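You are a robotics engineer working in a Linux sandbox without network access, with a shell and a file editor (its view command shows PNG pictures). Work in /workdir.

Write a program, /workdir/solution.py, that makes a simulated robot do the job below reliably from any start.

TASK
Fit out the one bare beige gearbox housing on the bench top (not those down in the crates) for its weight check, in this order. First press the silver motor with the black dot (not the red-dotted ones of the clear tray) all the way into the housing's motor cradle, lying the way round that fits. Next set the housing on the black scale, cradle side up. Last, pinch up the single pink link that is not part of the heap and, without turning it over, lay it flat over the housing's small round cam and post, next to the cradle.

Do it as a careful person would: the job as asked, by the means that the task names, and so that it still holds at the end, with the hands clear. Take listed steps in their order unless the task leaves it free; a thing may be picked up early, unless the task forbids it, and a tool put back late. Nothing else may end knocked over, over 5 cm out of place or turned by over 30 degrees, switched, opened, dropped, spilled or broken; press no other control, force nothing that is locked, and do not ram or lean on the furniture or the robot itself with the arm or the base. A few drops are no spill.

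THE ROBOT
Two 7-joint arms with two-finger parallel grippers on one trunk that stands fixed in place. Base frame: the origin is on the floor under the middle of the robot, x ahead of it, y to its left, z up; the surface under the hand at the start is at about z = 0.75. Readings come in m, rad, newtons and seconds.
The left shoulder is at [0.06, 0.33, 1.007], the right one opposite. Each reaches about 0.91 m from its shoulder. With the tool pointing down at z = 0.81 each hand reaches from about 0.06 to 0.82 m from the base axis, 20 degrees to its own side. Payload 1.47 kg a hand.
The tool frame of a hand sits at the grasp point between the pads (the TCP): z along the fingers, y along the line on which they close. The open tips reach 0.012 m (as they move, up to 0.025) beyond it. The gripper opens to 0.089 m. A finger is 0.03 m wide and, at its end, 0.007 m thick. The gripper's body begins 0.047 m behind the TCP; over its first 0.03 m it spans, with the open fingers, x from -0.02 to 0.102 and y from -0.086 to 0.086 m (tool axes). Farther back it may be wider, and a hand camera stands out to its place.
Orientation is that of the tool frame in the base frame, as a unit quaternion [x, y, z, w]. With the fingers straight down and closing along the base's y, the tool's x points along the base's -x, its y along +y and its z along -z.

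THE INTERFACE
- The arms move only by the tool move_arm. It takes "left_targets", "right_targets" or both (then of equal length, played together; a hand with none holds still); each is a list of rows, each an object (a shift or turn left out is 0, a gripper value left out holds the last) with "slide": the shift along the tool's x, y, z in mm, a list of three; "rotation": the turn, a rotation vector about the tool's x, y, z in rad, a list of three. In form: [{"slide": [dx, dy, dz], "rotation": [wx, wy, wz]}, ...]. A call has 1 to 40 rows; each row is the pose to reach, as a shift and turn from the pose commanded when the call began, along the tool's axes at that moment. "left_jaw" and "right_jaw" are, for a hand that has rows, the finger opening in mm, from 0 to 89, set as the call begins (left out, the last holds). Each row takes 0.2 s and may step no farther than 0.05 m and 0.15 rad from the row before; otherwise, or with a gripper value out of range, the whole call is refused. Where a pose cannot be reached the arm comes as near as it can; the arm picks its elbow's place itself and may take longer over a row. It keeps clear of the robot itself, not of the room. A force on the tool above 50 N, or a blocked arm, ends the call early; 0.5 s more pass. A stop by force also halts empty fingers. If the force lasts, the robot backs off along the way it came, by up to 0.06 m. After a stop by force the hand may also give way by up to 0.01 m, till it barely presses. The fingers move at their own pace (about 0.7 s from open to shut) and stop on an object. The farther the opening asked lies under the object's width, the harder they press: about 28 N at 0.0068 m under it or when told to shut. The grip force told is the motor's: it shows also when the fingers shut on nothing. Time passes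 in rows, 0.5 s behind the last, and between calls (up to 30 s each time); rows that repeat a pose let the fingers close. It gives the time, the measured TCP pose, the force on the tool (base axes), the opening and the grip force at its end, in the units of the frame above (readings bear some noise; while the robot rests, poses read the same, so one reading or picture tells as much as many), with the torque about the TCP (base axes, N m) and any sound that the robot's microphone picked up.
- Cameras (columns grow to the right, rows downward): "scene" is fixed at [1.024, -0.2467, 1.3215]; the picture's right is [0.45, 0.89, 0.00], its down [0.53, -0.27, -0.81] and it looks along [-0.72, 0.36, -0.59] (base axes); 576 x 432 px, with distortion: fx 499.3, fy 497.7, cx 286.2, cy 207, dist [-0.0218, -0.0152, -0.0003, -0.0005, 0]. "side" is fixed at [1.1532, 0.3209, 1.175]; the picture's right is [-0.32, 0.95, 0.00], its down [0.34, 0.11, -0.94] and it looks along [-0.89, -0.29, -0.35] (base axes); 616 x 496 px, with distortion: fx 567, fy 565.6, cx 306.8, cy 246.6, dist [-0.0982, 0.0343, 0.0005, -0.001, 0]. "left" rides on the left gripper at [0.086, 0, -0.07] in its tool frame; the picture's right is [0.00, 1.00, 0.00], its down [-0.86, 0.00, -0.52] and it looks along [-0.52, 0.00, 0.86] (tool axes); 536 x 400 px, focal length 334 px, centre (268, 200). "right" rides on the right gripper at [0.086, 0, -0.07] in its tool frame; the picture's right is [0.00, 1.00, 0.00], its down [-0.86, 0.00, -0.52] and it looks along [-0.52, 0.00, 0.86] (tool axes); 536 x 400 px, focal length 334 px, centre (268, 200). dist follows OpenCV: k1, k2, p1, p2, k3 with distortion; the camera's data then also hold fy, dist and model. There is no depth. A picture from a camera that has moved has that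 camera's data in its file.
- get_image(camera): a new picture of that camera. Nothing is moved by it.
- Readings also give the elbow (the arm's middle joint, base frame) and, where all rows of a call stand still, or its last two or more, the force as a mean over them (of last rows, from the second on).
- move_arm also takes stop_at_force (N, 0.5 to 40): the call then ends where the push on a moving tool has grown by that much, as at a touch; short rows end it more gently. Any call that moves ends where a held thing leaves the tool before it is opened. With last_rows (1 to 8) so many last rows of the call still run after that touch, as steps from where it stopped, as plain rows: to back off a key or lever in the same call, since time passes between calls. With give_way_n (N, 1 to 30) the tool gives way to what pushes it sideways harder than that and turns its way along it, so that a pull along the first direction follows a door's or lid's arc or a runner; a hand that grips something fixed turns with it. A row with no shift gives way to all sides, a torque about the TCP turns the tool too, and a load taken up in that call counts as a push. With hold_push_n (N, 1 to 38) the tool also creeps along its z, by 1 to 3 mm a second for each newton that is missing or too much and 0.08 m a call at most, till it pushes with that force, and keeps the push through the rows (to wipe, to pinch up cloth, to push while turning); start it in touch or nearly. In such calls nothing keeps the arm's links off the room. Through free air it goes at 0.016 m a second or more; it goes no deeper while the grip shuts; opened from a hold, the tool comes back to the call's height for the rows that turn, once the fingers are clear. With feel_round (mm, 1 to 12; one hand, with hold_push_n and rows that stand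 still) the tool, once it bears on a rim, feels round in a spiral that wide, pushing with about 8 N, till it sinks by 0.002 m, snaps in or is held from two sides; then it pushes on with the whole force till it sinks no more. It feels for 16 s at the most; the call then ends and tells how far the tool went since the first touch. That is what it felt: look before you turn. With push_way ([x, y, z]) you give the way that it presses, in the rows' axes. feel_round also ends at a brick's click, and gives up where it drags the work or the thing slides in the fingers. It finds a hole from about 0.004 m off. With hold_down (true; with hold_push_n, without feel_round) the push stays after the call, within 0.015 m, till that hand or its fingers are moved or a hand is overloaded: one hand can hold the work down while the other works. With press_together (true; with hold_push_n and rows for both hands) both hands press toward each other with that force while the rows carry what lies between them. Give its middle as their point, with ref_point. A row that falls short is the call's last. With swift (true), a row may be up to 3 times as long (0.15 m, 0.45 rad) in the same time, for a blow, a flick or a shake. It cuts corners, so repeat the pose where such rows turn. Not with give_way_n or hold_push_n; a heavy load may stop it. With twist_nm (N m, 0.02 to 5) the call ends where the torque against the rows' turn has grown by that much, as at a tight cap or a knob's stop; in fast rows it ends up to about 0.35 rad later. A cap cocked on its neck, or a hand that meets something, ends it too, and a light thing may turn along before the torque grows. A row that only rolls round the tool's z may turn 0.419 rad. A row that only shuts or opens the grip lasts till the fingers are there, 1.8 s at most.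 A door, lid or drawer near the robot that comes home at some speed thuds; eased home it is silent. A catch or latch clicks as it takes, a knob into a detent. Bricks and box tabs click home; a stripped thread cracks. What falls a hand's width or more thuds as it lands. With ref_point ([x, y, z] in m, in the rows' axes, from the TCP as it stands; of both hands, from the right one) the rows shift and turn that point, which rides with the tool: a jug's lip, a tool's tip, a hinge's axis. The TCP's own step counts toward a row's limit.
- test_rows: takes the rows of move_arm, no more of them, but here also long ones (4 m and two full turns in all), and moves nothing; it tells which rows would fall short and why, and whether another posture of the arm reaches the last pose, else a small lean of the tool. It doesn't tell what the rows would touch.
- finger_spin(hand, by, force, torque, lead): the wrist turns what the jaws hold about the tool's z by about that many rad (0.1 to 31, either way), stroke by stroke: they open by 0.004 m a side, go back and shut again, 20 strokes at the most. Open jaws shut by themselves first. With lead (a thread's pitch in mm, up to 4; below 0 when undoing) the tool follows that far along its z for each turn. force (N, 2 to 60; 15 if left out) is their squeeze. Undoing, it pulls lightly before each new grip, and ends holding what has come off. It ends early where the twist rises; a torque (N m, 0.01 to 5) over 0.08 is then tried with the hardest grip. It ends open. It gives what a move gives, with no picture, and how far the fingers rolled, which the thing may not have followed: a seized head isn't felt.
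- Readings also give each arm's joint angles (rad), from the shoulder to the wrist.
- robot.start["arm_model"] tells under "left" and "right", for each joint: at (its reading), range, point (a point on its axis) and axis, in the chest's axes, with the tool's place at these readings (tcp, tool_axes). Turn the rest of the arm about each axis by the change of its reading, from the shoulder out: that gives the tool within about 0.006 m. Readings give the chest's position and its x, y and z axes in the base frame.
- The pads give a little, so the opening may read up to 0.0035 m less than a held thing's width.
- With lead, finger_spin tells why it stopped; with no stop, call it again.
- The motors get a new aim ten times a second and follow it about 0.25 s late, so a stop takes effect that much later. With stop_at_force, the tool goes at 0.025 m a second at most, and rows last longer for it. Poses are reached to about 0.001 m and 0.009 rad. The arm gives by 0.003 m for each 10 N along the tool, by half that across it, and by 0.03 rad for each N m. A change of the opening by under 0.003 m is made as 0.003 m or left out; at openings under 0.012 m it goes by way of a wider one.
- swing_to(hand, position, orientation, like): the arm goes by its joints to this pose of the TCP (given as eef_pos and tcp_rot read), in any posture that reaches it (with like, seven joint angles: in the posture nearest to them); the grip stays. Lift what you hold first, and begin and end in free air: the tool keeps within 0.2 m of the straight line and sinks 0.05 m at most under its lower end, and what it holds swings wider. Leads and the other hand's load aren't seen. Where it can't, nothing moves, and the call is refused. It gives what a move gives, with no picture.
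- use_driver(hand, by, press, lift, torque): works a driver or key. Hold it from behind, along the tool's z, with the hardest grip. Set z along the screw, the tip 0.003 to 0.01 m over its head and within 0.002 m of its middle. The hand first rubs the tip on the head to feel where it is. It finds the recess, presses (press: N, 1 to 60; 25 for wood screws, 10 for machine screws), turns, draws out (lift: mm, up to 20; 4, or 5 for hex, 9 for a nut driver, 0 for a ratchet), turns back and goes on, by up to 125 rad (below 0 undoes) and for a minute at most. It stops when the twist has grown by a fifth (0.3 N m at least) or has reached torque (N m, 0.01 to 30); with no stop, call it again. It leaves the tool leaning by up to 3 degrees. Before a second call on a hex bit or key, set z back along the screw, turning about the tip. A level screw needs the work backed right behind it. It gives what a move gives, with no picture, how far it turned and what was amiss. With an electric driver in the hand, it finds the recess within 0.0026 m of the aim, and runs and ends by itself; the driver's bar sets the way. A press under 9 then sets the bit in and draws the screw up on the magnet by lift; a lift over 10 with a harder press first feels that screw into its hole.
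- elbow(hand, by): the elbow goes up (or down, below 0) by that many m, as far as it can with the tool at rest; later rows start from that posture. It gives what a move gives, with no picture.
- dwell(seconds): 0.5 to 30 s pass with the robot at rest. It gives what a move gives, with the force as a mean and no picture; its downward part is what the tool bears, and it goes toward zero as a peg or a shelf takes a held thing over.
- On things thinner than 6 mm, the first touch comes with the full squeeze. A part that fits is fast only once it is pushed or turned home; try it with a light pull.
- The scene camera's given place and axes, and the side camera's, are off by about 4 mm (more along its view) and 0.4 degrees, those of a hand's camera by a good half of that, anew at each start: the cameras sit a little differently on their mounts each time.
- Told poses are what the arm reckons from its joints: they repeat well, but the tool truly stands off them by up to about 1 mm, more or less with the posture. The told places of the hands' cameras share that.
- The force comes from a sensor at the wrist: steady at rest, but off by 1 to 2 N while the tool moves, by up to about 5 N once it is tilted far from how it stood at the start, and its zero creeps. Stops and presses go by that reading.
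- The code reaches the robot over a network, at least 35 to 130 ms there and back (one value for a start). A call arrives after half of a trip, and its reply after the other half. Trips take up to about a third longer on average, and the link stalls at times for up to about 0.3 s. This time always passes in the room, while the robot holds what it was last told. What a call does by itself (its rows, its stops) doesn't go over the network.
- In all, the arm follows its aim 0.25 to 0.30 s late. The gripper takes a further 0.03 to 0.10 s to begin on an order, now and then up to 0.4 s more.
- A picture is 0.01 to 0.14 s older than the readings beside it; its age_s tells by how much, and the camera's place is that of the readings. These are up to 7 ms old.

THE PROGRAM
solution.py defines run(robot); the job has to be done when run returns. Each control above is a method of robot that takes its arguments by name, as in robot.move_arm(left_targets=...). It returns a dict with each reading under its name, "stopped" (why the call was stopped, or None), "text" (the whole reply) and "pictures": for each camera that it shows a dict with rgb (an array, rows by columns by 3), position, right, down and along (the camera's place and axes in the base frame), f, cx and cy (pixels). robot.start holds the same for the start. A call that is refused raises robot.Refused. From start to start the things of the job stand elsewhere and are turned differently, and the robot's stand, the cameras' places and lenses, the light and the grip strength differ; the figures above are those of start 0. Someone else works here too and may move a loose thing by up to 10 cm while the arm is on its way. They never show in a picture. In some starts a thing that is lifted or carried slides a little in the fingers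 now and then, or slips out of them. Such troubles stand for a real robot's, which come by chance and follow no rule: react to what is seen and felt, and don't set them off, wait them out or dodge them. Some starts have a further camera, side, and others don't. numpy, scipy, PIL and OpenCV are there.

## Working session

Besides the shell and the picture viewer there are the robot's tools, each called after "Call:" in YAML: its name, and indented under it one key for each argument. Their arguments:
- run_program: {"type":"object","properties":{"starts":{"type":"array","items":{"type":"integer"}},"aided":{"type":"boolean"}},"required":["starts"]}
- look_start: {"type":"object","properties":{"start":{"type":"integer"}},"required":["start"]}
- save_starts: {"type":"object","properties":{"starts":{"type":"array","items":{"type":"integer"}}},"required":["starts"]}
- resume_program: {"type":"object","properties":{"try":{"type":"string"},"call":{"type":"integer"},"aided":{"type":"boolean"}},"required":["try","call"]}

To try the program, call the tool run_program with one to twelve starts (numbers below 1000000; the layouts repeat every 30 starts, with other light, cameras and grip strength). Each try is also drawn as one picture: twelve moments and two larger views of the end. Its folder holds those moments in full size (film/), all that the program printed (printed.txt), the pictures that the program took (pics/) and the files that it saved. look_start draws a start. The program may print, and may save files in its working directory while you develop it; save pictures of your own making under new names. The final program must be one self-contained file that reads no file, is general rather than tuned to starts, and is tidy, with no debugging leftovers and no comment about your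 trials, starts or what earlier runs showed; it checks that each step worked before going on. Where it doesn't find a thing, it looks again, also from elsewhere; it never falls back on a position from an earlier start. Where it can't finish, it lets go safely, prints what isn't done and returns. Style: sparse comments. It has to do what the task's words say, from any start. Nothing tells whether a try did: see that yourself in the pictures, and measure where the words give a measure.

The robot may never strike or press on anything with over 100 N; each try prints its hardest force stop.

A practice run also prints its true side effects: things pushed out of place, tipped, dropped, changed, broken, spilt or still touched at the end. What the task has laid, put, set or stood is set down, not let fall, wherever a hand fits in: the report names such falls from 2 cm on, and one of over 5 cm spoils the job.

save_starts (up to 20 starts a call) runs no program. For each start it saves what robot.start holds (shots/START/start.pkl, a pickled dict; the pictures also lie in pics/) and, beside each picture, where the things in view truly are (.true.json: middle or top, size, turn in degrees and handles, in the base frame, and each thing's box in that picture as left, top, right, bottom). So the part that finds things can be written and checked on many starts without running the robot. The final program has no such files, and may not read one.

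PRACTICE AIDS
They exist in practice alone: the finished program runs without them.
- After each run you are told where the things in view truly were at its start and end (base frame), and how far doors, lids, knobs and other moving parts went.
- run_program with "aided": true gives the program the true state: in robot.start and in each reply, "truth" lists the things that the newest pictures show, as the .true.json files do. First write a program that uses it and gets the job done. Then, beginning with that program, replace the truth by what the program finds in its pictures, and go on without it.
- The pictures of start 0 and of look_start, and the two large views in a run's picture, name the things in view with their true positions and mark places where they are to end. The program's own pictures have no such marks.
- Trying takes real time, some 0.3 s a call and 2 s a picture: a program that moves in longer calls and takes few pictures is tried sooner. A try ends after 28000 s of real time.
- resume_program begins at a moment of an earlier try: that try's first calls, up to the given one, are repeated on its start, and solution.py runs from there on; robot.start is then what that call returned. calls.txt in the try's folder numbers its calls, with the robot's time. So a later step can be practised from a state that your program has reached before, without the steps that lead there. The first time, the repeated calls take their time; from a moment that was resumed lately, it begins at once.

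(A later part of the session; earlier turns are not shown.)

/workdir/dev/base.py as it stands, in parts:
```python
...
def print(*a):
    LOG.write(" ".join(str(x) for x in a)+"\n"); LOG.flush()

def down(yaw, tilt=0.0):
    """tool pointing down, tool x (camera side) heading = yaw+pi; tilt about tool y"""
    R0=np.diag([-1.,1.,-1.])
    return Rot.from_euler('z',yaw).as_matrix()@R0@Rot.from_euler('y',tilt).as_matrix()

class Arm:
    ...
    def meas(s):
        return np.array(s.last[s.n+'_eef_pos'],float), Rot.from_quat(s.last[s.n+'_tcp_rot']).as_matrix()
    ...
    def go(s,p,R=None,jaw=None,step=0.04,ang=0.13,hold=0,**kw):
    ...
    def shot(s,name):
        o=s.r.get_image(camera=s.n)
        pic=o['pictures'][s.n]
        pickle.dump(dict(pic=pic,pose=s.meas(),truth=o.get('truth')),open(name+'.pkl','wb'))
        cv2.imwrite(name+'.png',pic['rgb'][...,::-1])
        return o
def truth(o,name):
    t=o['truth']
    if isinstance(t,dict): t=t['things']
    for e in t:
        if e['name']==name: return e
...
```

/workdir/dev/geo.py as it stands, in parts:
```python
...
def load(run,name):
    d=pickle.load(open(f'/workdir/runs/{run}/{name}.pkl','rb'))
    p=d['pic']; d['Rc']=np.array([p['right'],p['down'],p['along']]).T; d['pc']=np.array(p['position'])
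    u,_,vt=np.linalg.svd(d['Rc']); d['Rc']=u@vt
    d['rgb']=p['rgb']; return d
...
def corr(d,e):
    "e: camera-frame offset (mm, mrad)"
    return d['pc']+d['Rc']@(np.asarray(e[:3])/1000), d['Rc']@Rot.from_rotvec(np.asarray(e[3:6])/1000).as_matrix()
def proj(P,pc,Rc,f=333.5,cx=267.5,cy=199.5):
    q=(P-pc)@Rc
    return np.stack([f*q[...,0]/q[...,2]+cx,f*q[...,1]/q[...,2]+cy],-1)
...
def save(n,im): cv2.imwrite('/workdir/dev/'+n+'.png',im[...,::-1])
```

View /workdir/dev/a.png

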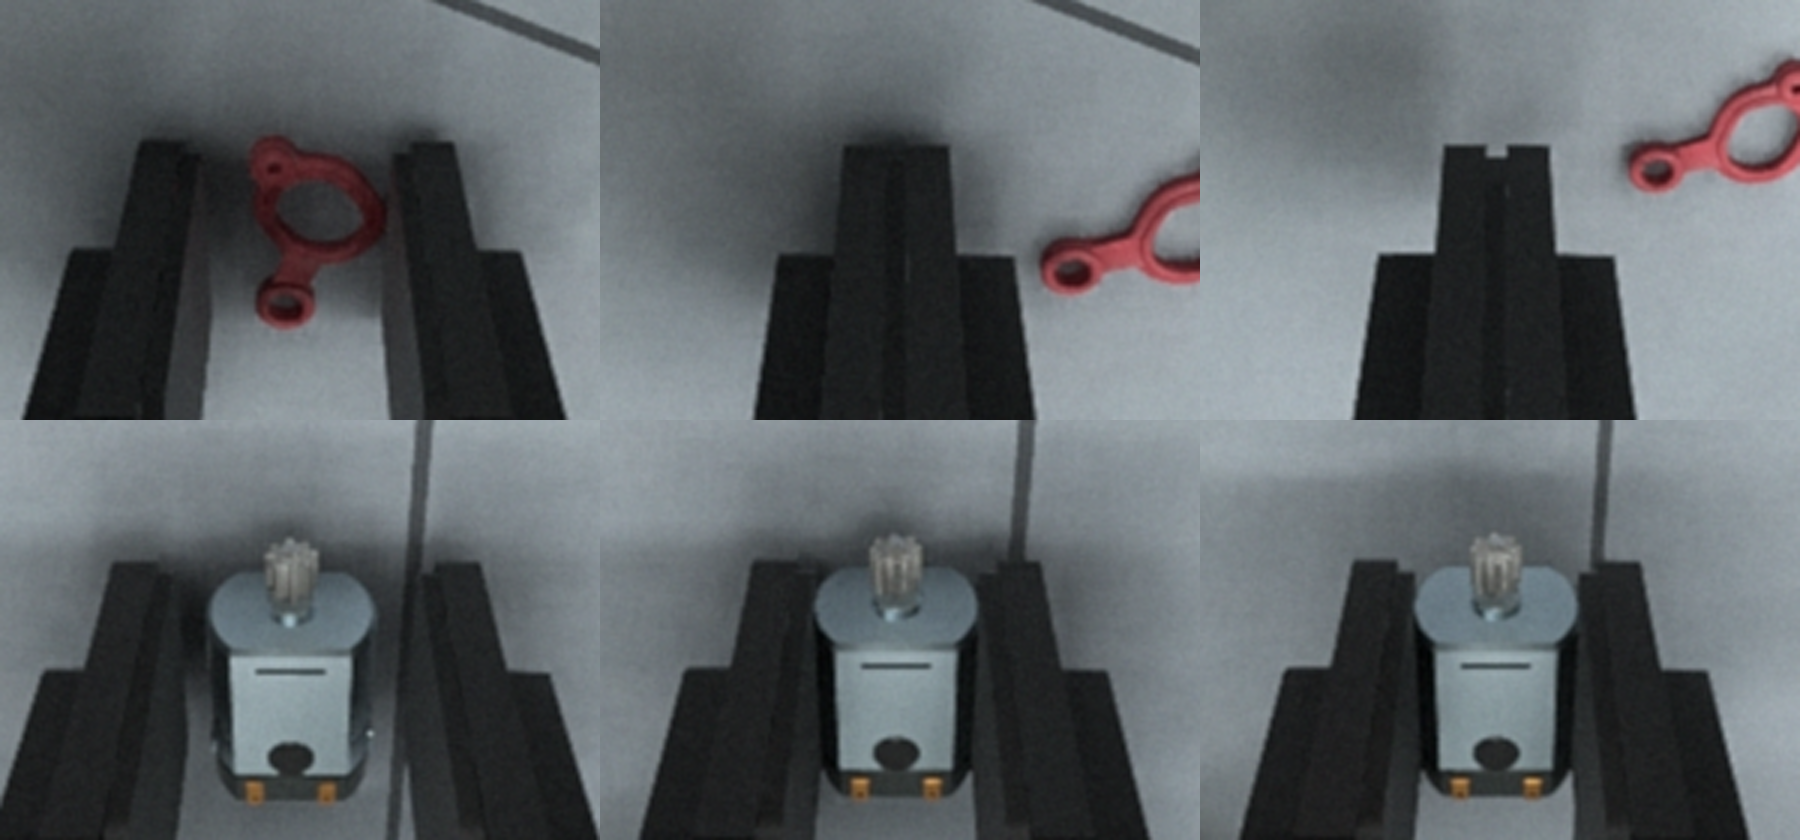

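```bash
cd /workdir; cat dev/base.py > solution.py; cat >> solution.py <<'E'

def run(robot):
    K=truth(robot.start,'crank link')
    L=Arm(robot,'left'); A=Arm(robot,'right')
    L.go([0.35,0.4,1.0])
    A.go([0.40,-0.25,0.82],down(-1.0),hold=3)
    p=A.p.copy(); R=A.R.copy()
    for i in range(26):
        d=np.array([0.2,0.13,0])*i
        o=A.go(p+d/1000)
        print('FINE',np.round(d,2),np.round((np.array(o['right_eef_pos'])-p)*1000,1))
    A.go(p)
    for ax in range(3):
        for i in range(10):
            w=np.zeros(3); w[ax]=0.003*i
            o=A.go(p,R@Rot.from_rotvec(w).as_matrix())
            print('FINE',np.round(w*1000),np.round((np.array(o['right_eef_pos'])-p)*1000,1),np.round(1000*Rot.from_matrix(R.T@A.meas()[1]).as_rotvec()))
    name='crank link'; off=np.radians(16); jaw=22
    t=K
    for trial,shut in enumerate((14.5,13,11,8)):
        for rep in range(2):
            c=np.array(t['centre']); yaw=(np.radians(t['yaw'])+off)%np.pi; yaw-=np.pi*(1 if yaw<2.6 else 2)
            c=c+Rot.from_euler('z',t['yaw'],degrees=True).apply([0.0018,-0.0013,0])
            A.go([c[0],c[1],0.80],down(yaw),jaw=jaw); o=A.shot('pre%d'%rep); t=truth(o,name)
        o=A.go([c[0],c[1],0.78]);o=A.go([c[0],c[1],0.772],step=0.002,stop_at_force=2)
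        A.shot('k%d_down'%trial)
        o=A.go(A.p,jaw=shut,hold=3); print('GRIP',shut,o['right_opening'],o['right_grip_force'],o['right_wrist_force'],o['stopped'])
        A.shot('k%d_shut'%trial); q=A.p.copy()
        o=A.go(q+[0,0,0.015]); print('GRIP',shut,o['right_opening'],o['right_grip_force'],o['right_wrist_force'],o['stopped']); o=A.shot('k%d_up'%trial); print('GRIP',truth(o,name))
        o=A.go(q-[0,0,0.002],step=0.002,stop_at_force=2)
        A.go(A.p,jaw=jaw,hold=2); A.go(q+[0,0,0.04]); t=truth(A.shot('pre'),name)
E
```

```text
(no output)
```

Call:
run_program:
  starts: [13]
  aided: true

```text
start 13: the program ran to its end; ended at 100 s after 119 calls; force stops 0; side effects: none; picture: runs/008_start13/film.png
truly, at the start (base frame, m): bare housing middle [0.391, 0.18, 0.761], turned -59.0 degrees; parts scale pan top [0.577, -0.07, 0.768], turned 90.0 degrees; crank link middle [0.333, 0.028, 0.752], turned 97.0 degrees; cam and post top [0.412, 0.176, 0.765], turned -59.0 degrees; parts scale middle [0.595, -0.07, 0.759], turned 90.0 degrees; reject dish middle [0.54, 0.135, 0.762], turned 90.0 degrees; rubber stamp middle [0.65, -0.22, 0.789], turned -180.0 degrees; black-dotted motor middle [0.443, 0.08, 0.757], turned 90.0 degrees; marker pen middle [0.61, 0.13, 0.759], turned 102.0 degrees; ink pad middle [0.575, -0.325, 0.758], turned 90.0 degrees; parts scale tare button middle [0.681, -0.015, 0.769], slid to -0.0 (shut 0.0, open 0.002); toy motor middle [0.725, 0.182, 0.772], turned 92.0 degrees; toy motor middle [0.725, 0.156, 0.772], turned 91.0 degrees; toy motor middle [0.726, 0.132, 0.772], turned 93.0 degrees; toy motor middle [0.727, 0.107, 0.772], turned 92.0 degrees; toy motor middle [0.767, 0.208, 0.772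], turned 91.0 degrees
truly, at the end (base frame, m): bare housing middle [0.391, 0.18, 0.761], turned -59.0 degrees; parts scale pan top [0.577, -0.07, 0.768], turned 90.0 degrees; crank link middle [0.274, 0.098, 0.752], turned 104.0 degrees; cam and post top [0.412, 0.176, 0.765], turned -59.0 degrees; black-dotted motor middle [0.443, 0.08, 0.757], turned 90.0 degrees; reject dish middle [0.54, 0.135, 0.762], turned 90.0 degrees; marker pen middle [0.61, 0.13, 0.759], turned 102.0 degrees; parts scale middle [0.595, -0.07, 0.759], turned 90.0 degrees; parts scale tare button middle [0.681, -0.015, 0.769], slid to -0.0 (shut 0.0, open 0.002); motor cover middle [0.682, 0.551, 0.756], turned 165.0 degrees
truly, parts that move: parts scale tare button slides from 0 (shut) to 2 (open) mm: -0 at the start, -0 to -0 on the way, -0 at the end; contact arm turns from -4 (shut) to 100 (open) degrees: 100 at the start, 100 to 100 on the way, 100 at the end; count key slides from 0 (shut) to 2 (open) mm: -0 at the start, -0 to -0 on the way, -0 at the end; zero key slides from 0 (shut) to 2 (open) mm: -0 at the start, -0 to -0 on the way, -0 at the end
```

```bash
cd /workdir/runs/008_start13; grep FINE log.txt | cut -c6- | tr -s ' ' | paste - - ; grep GRIP log.txt | cut -c1-170; python3 -c "
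import cv2,numpy as np
ims=[cv2.resize(cv2.imread('k%d_%s.png'%(i,n))[215:315,208:328],None,fx=4,fy=4,interpolation=cv2.INTER_CUBIC) for n in ('down','shut','up') for i in range(4)]
cv2.imwrite('/workdir/dev/a.png',(255*(np.vstack([np.hstack(ims[i*4:i*4+4]) for i in range(3)])/255)**0.6).astype(np.uint8))"
```

```text
[0. 0. 0.] [ 0. -0.5 0.4]	[0.2 0.13 0. ] [ 0. -0.5 0.4]
[0.4 0.26 0. ] [ 0. -0.5 0.4]	[0.6 0.39 0. ] [ 0. -0.5 0.4]
[0.8 0.52 0. ] [0. 1. 0.4]	[1. 0.65 0. ] [0. 0.9 0.4]
[1.2 0.78 0. ] [1.2 0.6 0.4]	[1.4 0.91 0. ] [1.1 0.6 0.4]
[1.6 1.04 0. ] [1.2 0.6 0.4]	[1.8 1.17 0. ] [1.1 0.6 0.4]
[2. 1.3 0. ] [1.1 0.6 0.4]	[2.2 1.43 0. ] [1.1 0.6 0.4]
[2.4 1.56 0. ] [2.4 1.5 0.4]	[2.6 1.69 0. ] [2.3 1.5 0.4]
[2.8 1.82 0. ] [2.3 1.5 0.4]	[3. 1.95 0. ] [2.3 1.5 0.4]
[3.2 2.08 0. ] [2.3 1.5 0.4]	[3.4 2.21 0. ] [2.3 1.5 0.4]
[3.6 2.34 0. ] [3.4 1.2 0.4]	[3.8 2.47 0. ] [3.2 1.2 0.4]
[4. 2.6 0. ] [3.1 2.6 0.5]	[4.2 2.73 0. ] [3.1 2.5 0.5]
[4.4 2.86 0. ] [3.1 2.5 0.5]	[4.6 2.99 0. ] [3.1 2.5 0.5]
[4.8 3.12 0. ] [4.1 2.2 0.3]	[5. 3.25 0. ] [4. 2.2 0.2]
[0. 0. 0.] [-0.6 -0.7 0.4] [ 2. -5. -1.]	[3. 0. 0.] [-0.7 -0.7 0.4] [ 2. -5. -1.]
[6. 0. 0.] [-0.7 -0.7 0.3] [ 9. -0. 1.]	[9. 0. 0.] [-0.9 -0.6 0.3] [ 9. -0. 1.]
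[12. 0. 0.] [-0.9 -0.6 0.3] [ 9. -0. 1.]	[15. 0. 0.] [-1.3 -1. 0.2] [16. 0. 2.]
[18. 0. 0.] [-1.1 -1. 0.2] [13. -0. 2.]	[21. 0. 0.] [-0.9 -0.9 0.3] [26. -3. 2.]
[24. 0. 0.] [-1. -0.9 0.2] [26. -3. 2.]	[27. 0. 0.] [-1. -0.9 0.2] [26. -3. 2.]
[0. 0. 0.] [-1.1 -0.8 0.3] [1. 2. 2.]	[0. 3. 0.] [-1. -0.7 0.3] [1. 2. 2.]
[0. 6. 0.] [-1. -0.7 0.3] [1. 2. 2.]	[0. 9. 0.] [-1. -0.9 0.3] [-4. 9. 2.]
[ 0. 12. 0.] [-1. -0.8 0.3] [-4. 9. 2.]	[ 0. 15. 0.] [-0.9 -0.8 0.3] [ 3. 14. 2.]
[ 0. 18. 0.] [-0.9 -0.8 0.3] [ 3. 14. 2.]	[ 0. 21. 0.] [-1. -0.9 0.3] [-2. 22. 2.]
[ 0. 24. 0.] [-0.9 -0.9 0.3] [-2. 22. 2.]	[ 0. 27. 0.] [-0.9 -0.9 0.3] [-2. 22. 2.]
[0. 0. 0.] [-1. -0.7 0.3] [1. 2. 2.]	[0. 0. 3.] [-1. -0.7 0.4] [1. 2. 2.]
[0. 0. 6.] [-1. -0.7 0.3] [1. 2. 2.]	[0. 0. 9.] [-1. -0.7 0.4] [ 1. 2. 11.]
[ 0. 0. 12.] [-1. -0.7 0.3] [ 1. 2. 11.]	[ 0. 0. 15.] [-1. -0.7 0.3] [ 1. 2. 11.]
[ 0. 0. 18.] [-1. -0.7 0.4] [ 1. 2. 19.]	[ 0. 0. 21.] [-1. -0.7 0.3] [ 1. 2. 19.]
[ 0. 0. 24.] [-1. -0.7 0.3] [ 1. 2. 19.]	[ 0. 0. 27.] [-1. -0.7 0.4] [ 1. 2. 28.]
GRIP 14.5 0.0148 0.0 [0.1, 0.3, -0.3] None
GRIP 14.5 0.0148 0.1 [-0.3, 0.5, -0.3] None
GRIP {'name': 'crank link', 'centre': [0.267, 0.093, 0.752], 'size': [0.028, 0.019, 0.003], 'yaw': 104.0, 'tilt': 0, 'foot_top_z': [0.75, 0.753]}
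GRIP 13 0.0132 0.0 [0.3, -0.3, 0.6] stopped in row 2 (right hand): the held thing left the tool; the commanded pose is now the measured one
GRIP 13 0.0132 0.1 [0.1, 0.2, -0.3] None
GRIP {'name': 'crank link', 'centre': [0.272, 0.096, 0.752], 'size': [0.028, 0.019, 0.003], 'yaw': 103.0, 'tilt': 0, 'foot_top_z': [0.75, 0.753]}
GRIP 11 0.0112 0.0 [0.5, 0.2, 0.8] stopped in row 4 (right hand): the held thing left the tool; the commanded pose is now the measured one
GRIP 11 0.0112 0.1 [0.3, 0.1, 0.2] None
GRIP {'name': 'crank link', 'centre': [0.274, 0.098, 0.752], 'size': [0.028, 0.019, 0.003], 'yaw': 104.0, 'tilt': 0, 'foot_top_z': [0.75, 0.753]}
GRIP 8 0.016 18.9 [0.0, 0.1, -0.6] None
GRIP 8 0.016 18.3 [0.3, 0.3, -0.6] None
GRIP {'name': 'crank link', 'centre': [0.274, 0.098, 0.767], 'size': [0.028, 0.019, 0.003], 'yaw': 104.0, 'tilt': 0, 'foot_top_z': [0.765, 0.768]}
```

View /workdir/dev/a.png

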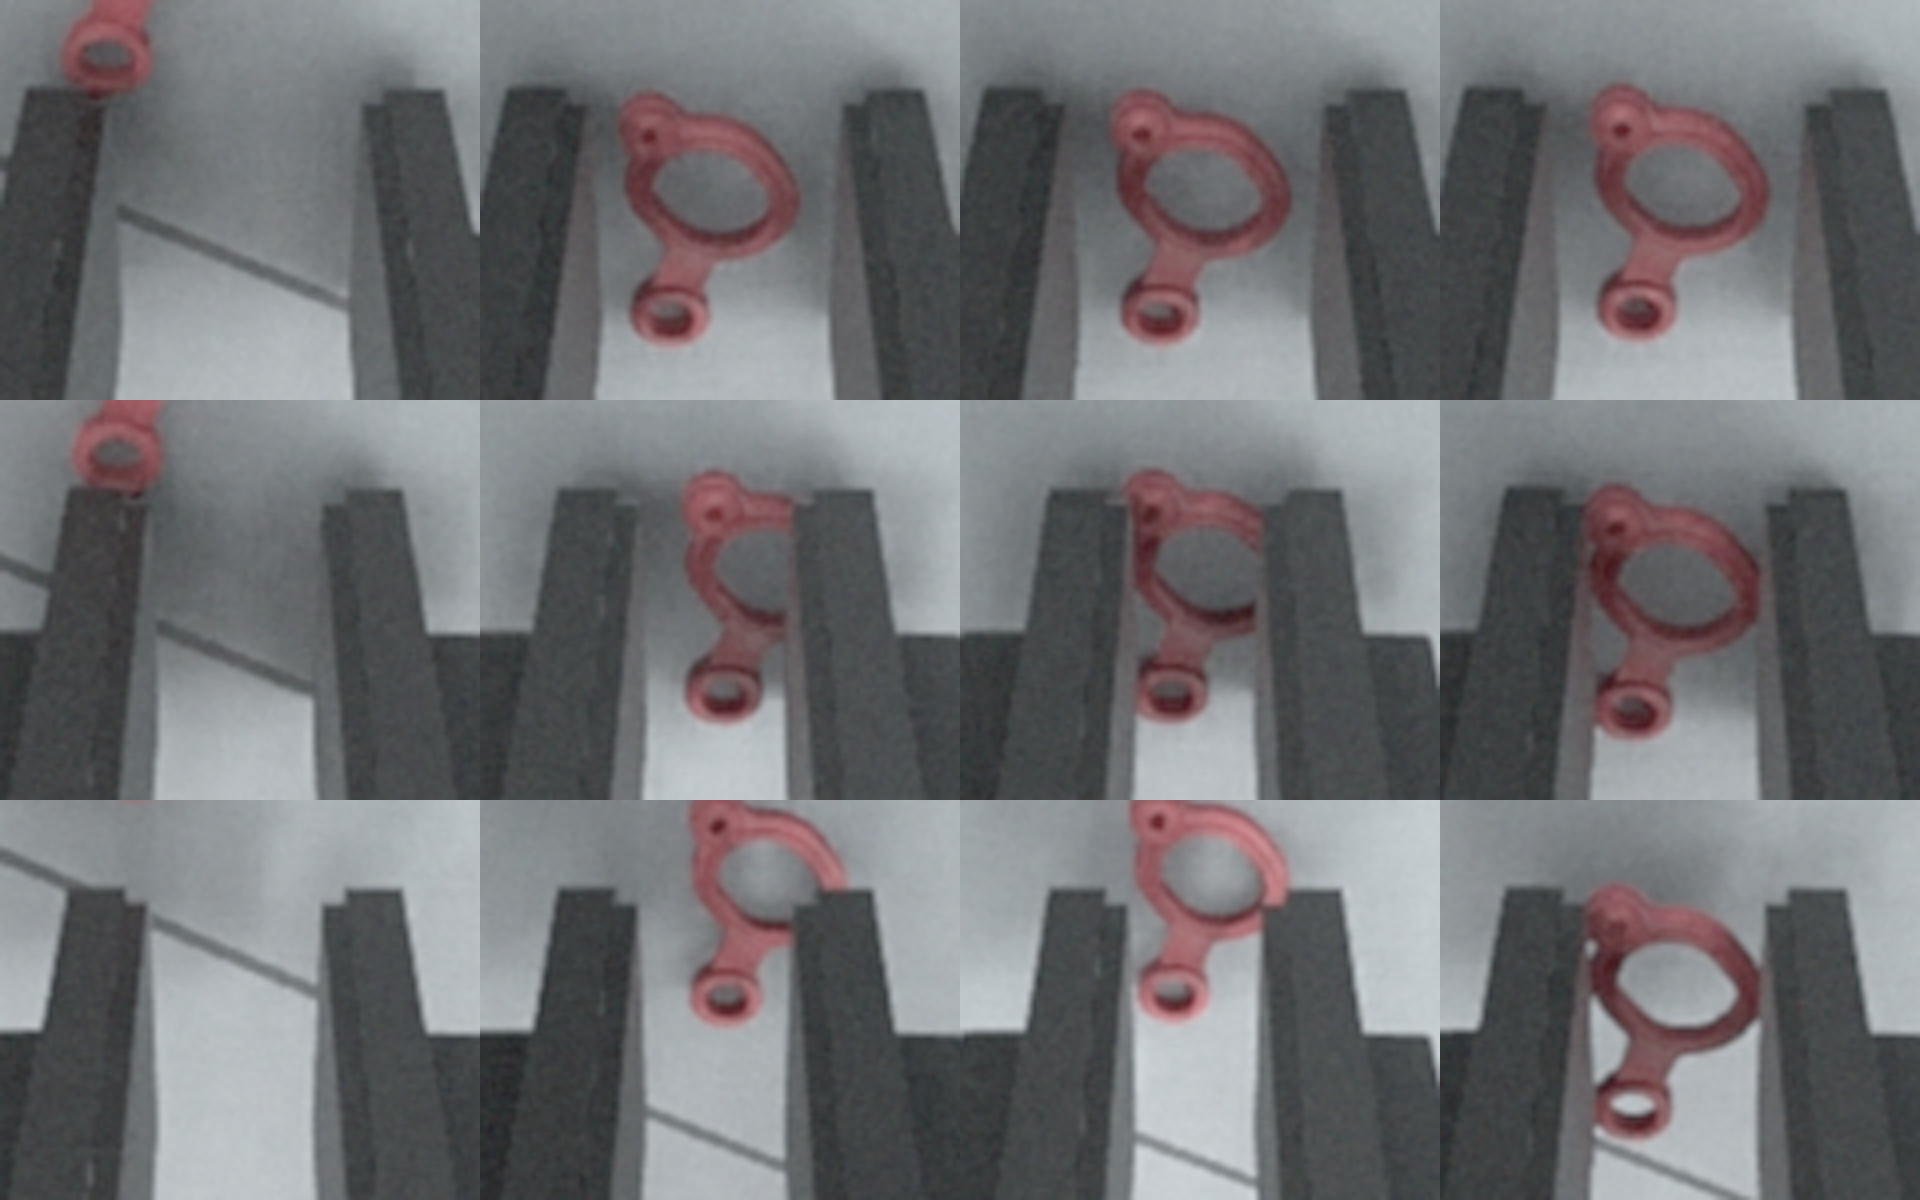

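```bash
cd /workdir/dev; python3 - <<'E'
from geo import *
np.set_printoptions(precision=2,suppress=True,linewidth=150)
for i in range(4):
    for n in ('down','shut'):
        d=load('008_start13','k%d_%s'%(i,n)); print(i,n,d['pose'][0]*1000,Rot.from_matrix(d['pose'][1]@np.diag([-1,1,-1])).as_euler('zyx')*1000,end=' | ')
    print()
for h in ('left','right'):
    A=[]
    for s in range(30):
        st=pickle.load(open(f'../shots/{s}/start.pkl','rb')); p=st['pictures'][h]
        R=Rot.from_quat(st[h+'_tcp_rot']).as_matrix()
        A.append(np.r_[R.T@(p['position']-np.array(st[h+'_eef_pos']))*1000,R.T@p['along']*1000,R.T@p['right']*1000])
    A=np.array(A); print(h,A.mean(0),A.std(0))
E
grep -E "open 0.0(1|2)" ../runs/007_start13/log.txt | tail -6 | cut -c1-50,80-
```

```text
0 down [288.2  73.1 777.8] [-1061.62     2.03    -3.45] | 0 shut [288.3  73.  777.9] [-1061.62     2.03    -3.45] | 
1 down [268.3  95.3 775.3] [-1051.68    -7.2      0.45] | 1 shut [268.5  95.6 777.6] [-1049.95    -1.28     6.2 ] | 
2 down [273.5  98.9 775.2] [-1063.35    -0.3      4.46] | 2 shut [274.4  99.4 777.7] [-1065.07    -0.62     8.92] | 
3 down [275.3  99.8 775.2] [-1045.49     0.      -0.  ] | 3 shut [275.3  99.8 775.3] [-1045.49    -1.       1.73] | 
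left [  85.69    0.05  -69.32 -517.09    0.    855.94   -0.   1000.     -0.01] [0.47 0.48 0.18 0.83 1.07 0.5  1.1  0.   1.  ]
right [  85.68   -0.02  -70.84 -517.25    0.11  855.85    0.25 1000.      0.01] [0.2  0.19 0.17 0.99 1.04 0.59 1.05 0.01 1.02]
right go [0.443  0.08   0.7802] meas [0.4433 0.079top None F [0.4, 0.3, -0.5] open 0.028 pics []
right go [0.443  0.08   0.7802] meas [0.4428 0.079top None F [0.2, 0.6, -0.1] open 0.02 pics []
right go [0.443  0.08   0.8002] meas [0.4428 0.079top None F [0.1, 0.0, -0.8] open 0.02 pics []
right go [0.443  0.08   0.7782] meas [0.4428 0.079top stopped in row 12 (right hand): the force on the tool changed by as much as was asked; the commanded pose now lies on the row's line, as far along as the tool got F [0.0, -0.1, 0.0] open 0.02 pics []
right go [0.4428 0.0795 0.7799] meas [0.4428 0.079top None F [0.3, -0.1, -0.4] open 0.028 pics []
right go [0.443  0.08   0.8202] meas [0.4429 0.079top None F [0.7, 0.6, -0.1] open 0.028 pics []
```

```bash
cd /workdir/dev; python3 - <<'E'
from geo import *
import glob
np.set_printoptions(precision=2,suppress=True,linewidth=150)
for r,pre in (('006_start0','h'),('006_start13','h'),('006_start21','h'),('005_start2','h'),('005_start2','k'),('005_start0','k'),('008_start13','k')):
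    A=[]
    for f in sorted(glob.glob(f'../runs/{r}/{pre}*.pkl')):
        d=load(r,f.split('/')[-1][:-4]); p,R=d['pose']
        A.append(np.r_[R.T@(d['pc']-p)*1000,Rot.from_matrix(R.T@d['Rc']).as_euler('ZYX')*1000])
    A=np.array(A); print(r,pre,A.mean(0),A.std(0))
# finger geometry from calibrated cameras
from scipy.ndimage import map_coordinates
E={'006_start0':[1.13,0.88,1.24,2.01,0.09,2.27],'006_start13':[-0.56,-2.07,0.25,4.48,-0.13,0.02],'006_start21':[-0.75,-0.6,1.35,0.13,-2.41,0]}
def tip(w): return 25.2-55+np.sqrt(55**2-(w/2-9.3)**2)
ims=[]
for r in E:
  for a,w in ((89,88.8),(40,40),(20,20)):
    d=load(r,'fl%d'%a); pc,Rc=corr(d,E[r]); p,R=d['pose']
    k=5; im=cv2.resize((255*(d['rgb']/255)**0.6).astype(np.uint8),None,fx=k,fy=k,interpolation=cv2.INTER_CUBIC)
    def ln(*P):
        uv=(proj(np.array(P,float)/1000@R.T+p,pc,Rc)+0.5)*k-0.5
        cv2.polylines(im,[np.round(uv*16).astype(np.int32)],False,(255,0,0),1,cv2.LINE_AA,4)
        return uv
    z=tip(w); y=w/2
    uv=ln((15,y+2,z),(15,y+7,z),(15,y+7,z-36)); ln((12,y,z-1),(-12,y,z-1),(-14,y,z-3),(-14,y,z-30)); ln((14,y,z-3),(14,y+2,z-3))
    u,v=uv[0].astype(int)
    if r!='006_start21': ims.append(im[v-60:v+420,u-230:u+350])
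save('a',np.vstack([np.hstack(ims[:3]),np.hstack(ims[3:])]))
E
```

```text
006_start0 h [  85.45    0.02  -69.6  1571.      0.12 -543.1 ] [0.54 0.4  0.21 0.84 1.4  1.97]
006_start13 h [  85.68    0.02  -69.35 1570.12   -0.53 -543.95] [0.37 0.32 0.32 0.62 0.76 0.98]
006_start21 h [  85.56   -0.57  -69.25 1569.86   -0.02 -543.56] [0.56 0.54 0.23 1.34 0.95 1.09]
005_start2 h [  85.46   -0.47  -69.27 1570.5     1.22 -544.  ] [0.46 0.3  0.26 0.79 1.24 1.17]
005_start2 k [  85.8    -0.15  -70.93 1570.47   -0.17 -542.91] [0.27 0.4  0.25 0.98 0.98 1.54]
005_start0 k [  85.81    0.02  -70.67 1571.09    0.45 -543.92] [0.25 0.22 0.18 0.78 1.3  1.44]
008_start13 k [  85.58   -0.16  -70.7  1569.64   -0.74 -543.77] [0.17 0.21 0.13 0.75 0.71 0.68]
```

View /workdir/dev/a.png

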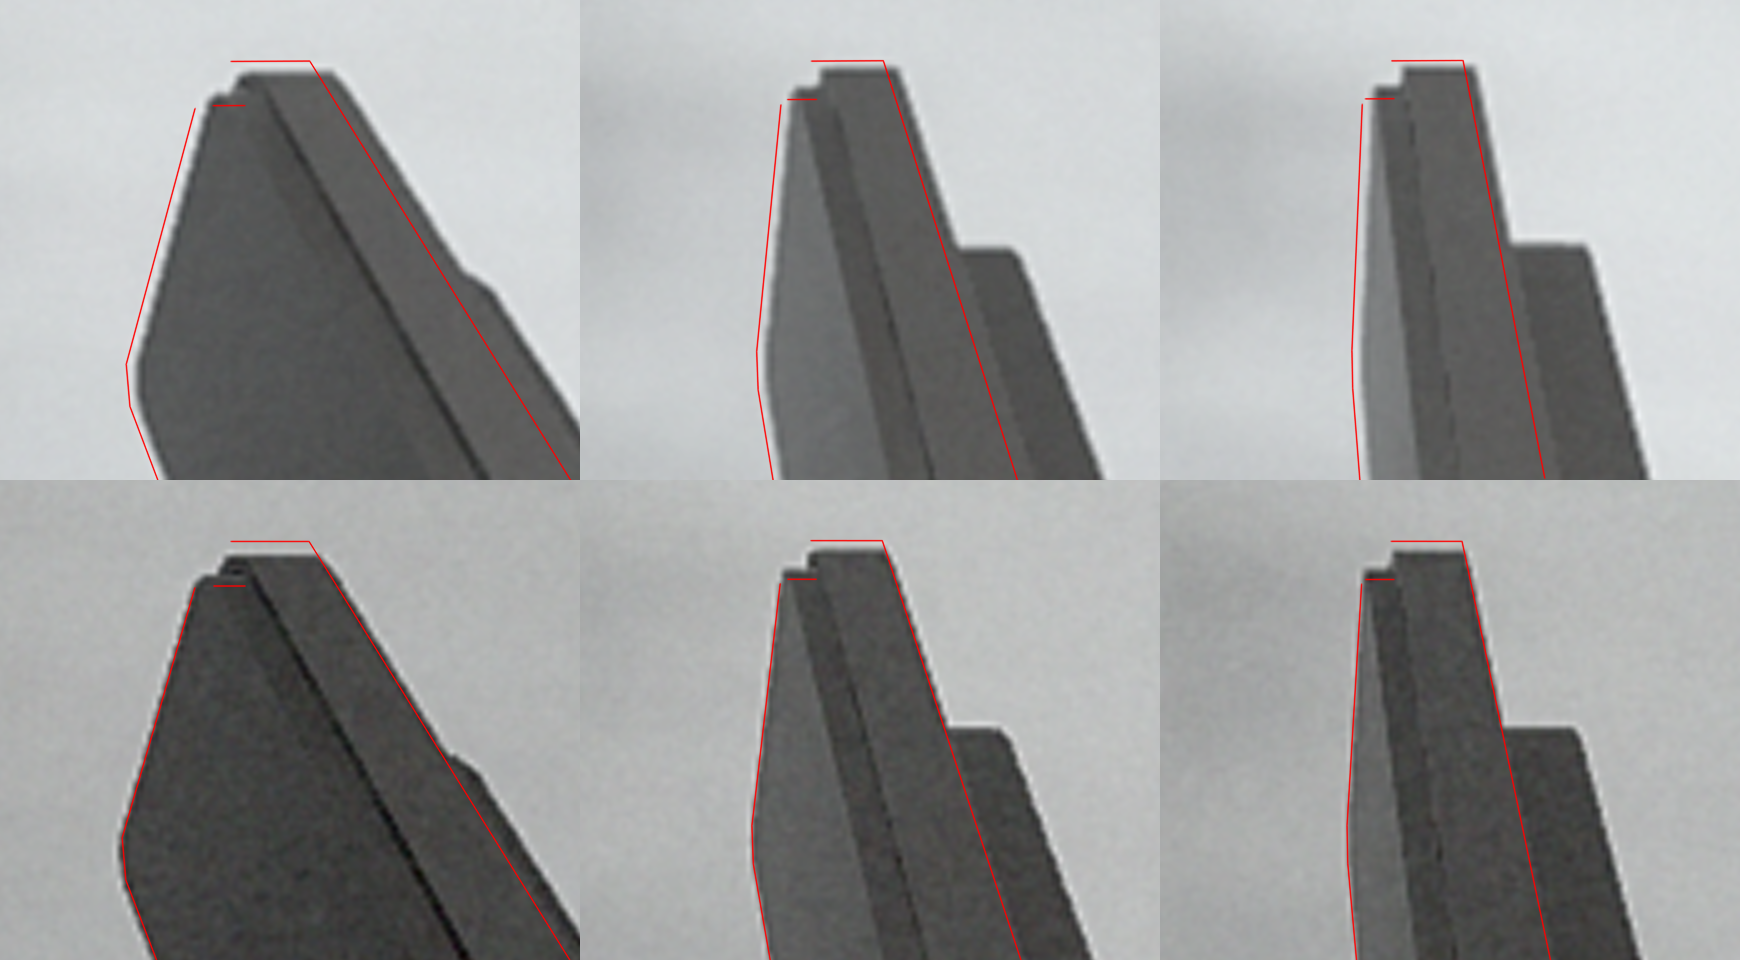

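```bash
cd /workdir/dev; python3 - <<'E'
from geo import *
import glob
np.set_printoptions(precision=2,suppress=True,linewidth=150)
a=0.5436; Mr=np.array([[0,1,0],[-np.cos(a),0,-np.sin(a)],[-np.sin(a),0,np.cos(a)]]).T
for r,pre in (('006_start0','[hkm]'),('006_start13','[hkm]'),('006_start21','[hkm]'),('005_start2','h'),('005_start2','[km]'),('005_start0','[km]')):
    A=[];b=[];W=[]
    for f in sorted(glob.glob(f'../runs/{r}/{pre}*.pkl')):
        d=load(r,f.split('/')[-1][:-4]); p,R=d['pose']; Rt=d['Rc']@Mr.T
        A.append(np.hstack([Rt,np.eye(3)])); b.append((d['pc']-p)*1000); W.append(Rot.from_matrix(Rt@R.T).as_rotvec()*1000)
    A=np.vstack(A); b=np.hstack(b); x=np.linalg.lstsq(A,b,rcond=None)[0]
    print(r,pre,x,(A@x-b).reshape(-1,3).std(0),np.mean(W,0),np.std(W,0))
E
```

```text
006_start0 [hkm] [ 85.71  -0.03 -70.43   0.03  -0.68  -0.99] [0.17 0.24 0.27] [-2.06 -0.41 -0.23] [0.84 0.8  0.87]
006_start13 [hkm] [ 85.68   0.11 -70.38  -0.35   0.25  -0.89] [0.18 0.21 0.21] [-0.41  0.41  1.06] [0.81 0.8  1.04]
006_start21 [hkm] [ 85.67   0.01 -70.53  -0.7   -0.3   -1.28] [0.22 0.3  0.32] [ 0.23 -0.74  0.92] [1.14 1.06 1.24]
005_start2 h [ 85.81   0.03 -70.52  -0.52   0.04  -1.3 ] [0.13 0.17 0.18] [-0.27 -1.76 -0.15] [0.83 0.87 0.8 ]
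005_start2 [km] [ 85.75  -0.08 -70.73   0.07  -0.29   0.15] [0.25 0.38 0.22] [-0.64 -1.09  0.14] [0.84 1.07 1.06]
005_start0 [km] [ 85.67  -0.04 -70.21   0.17  -0.15   0.53] [0.25 0.2  0.14] [-1.86 -0.14 -0.5 ] [0.75 0.72 0.76]
```

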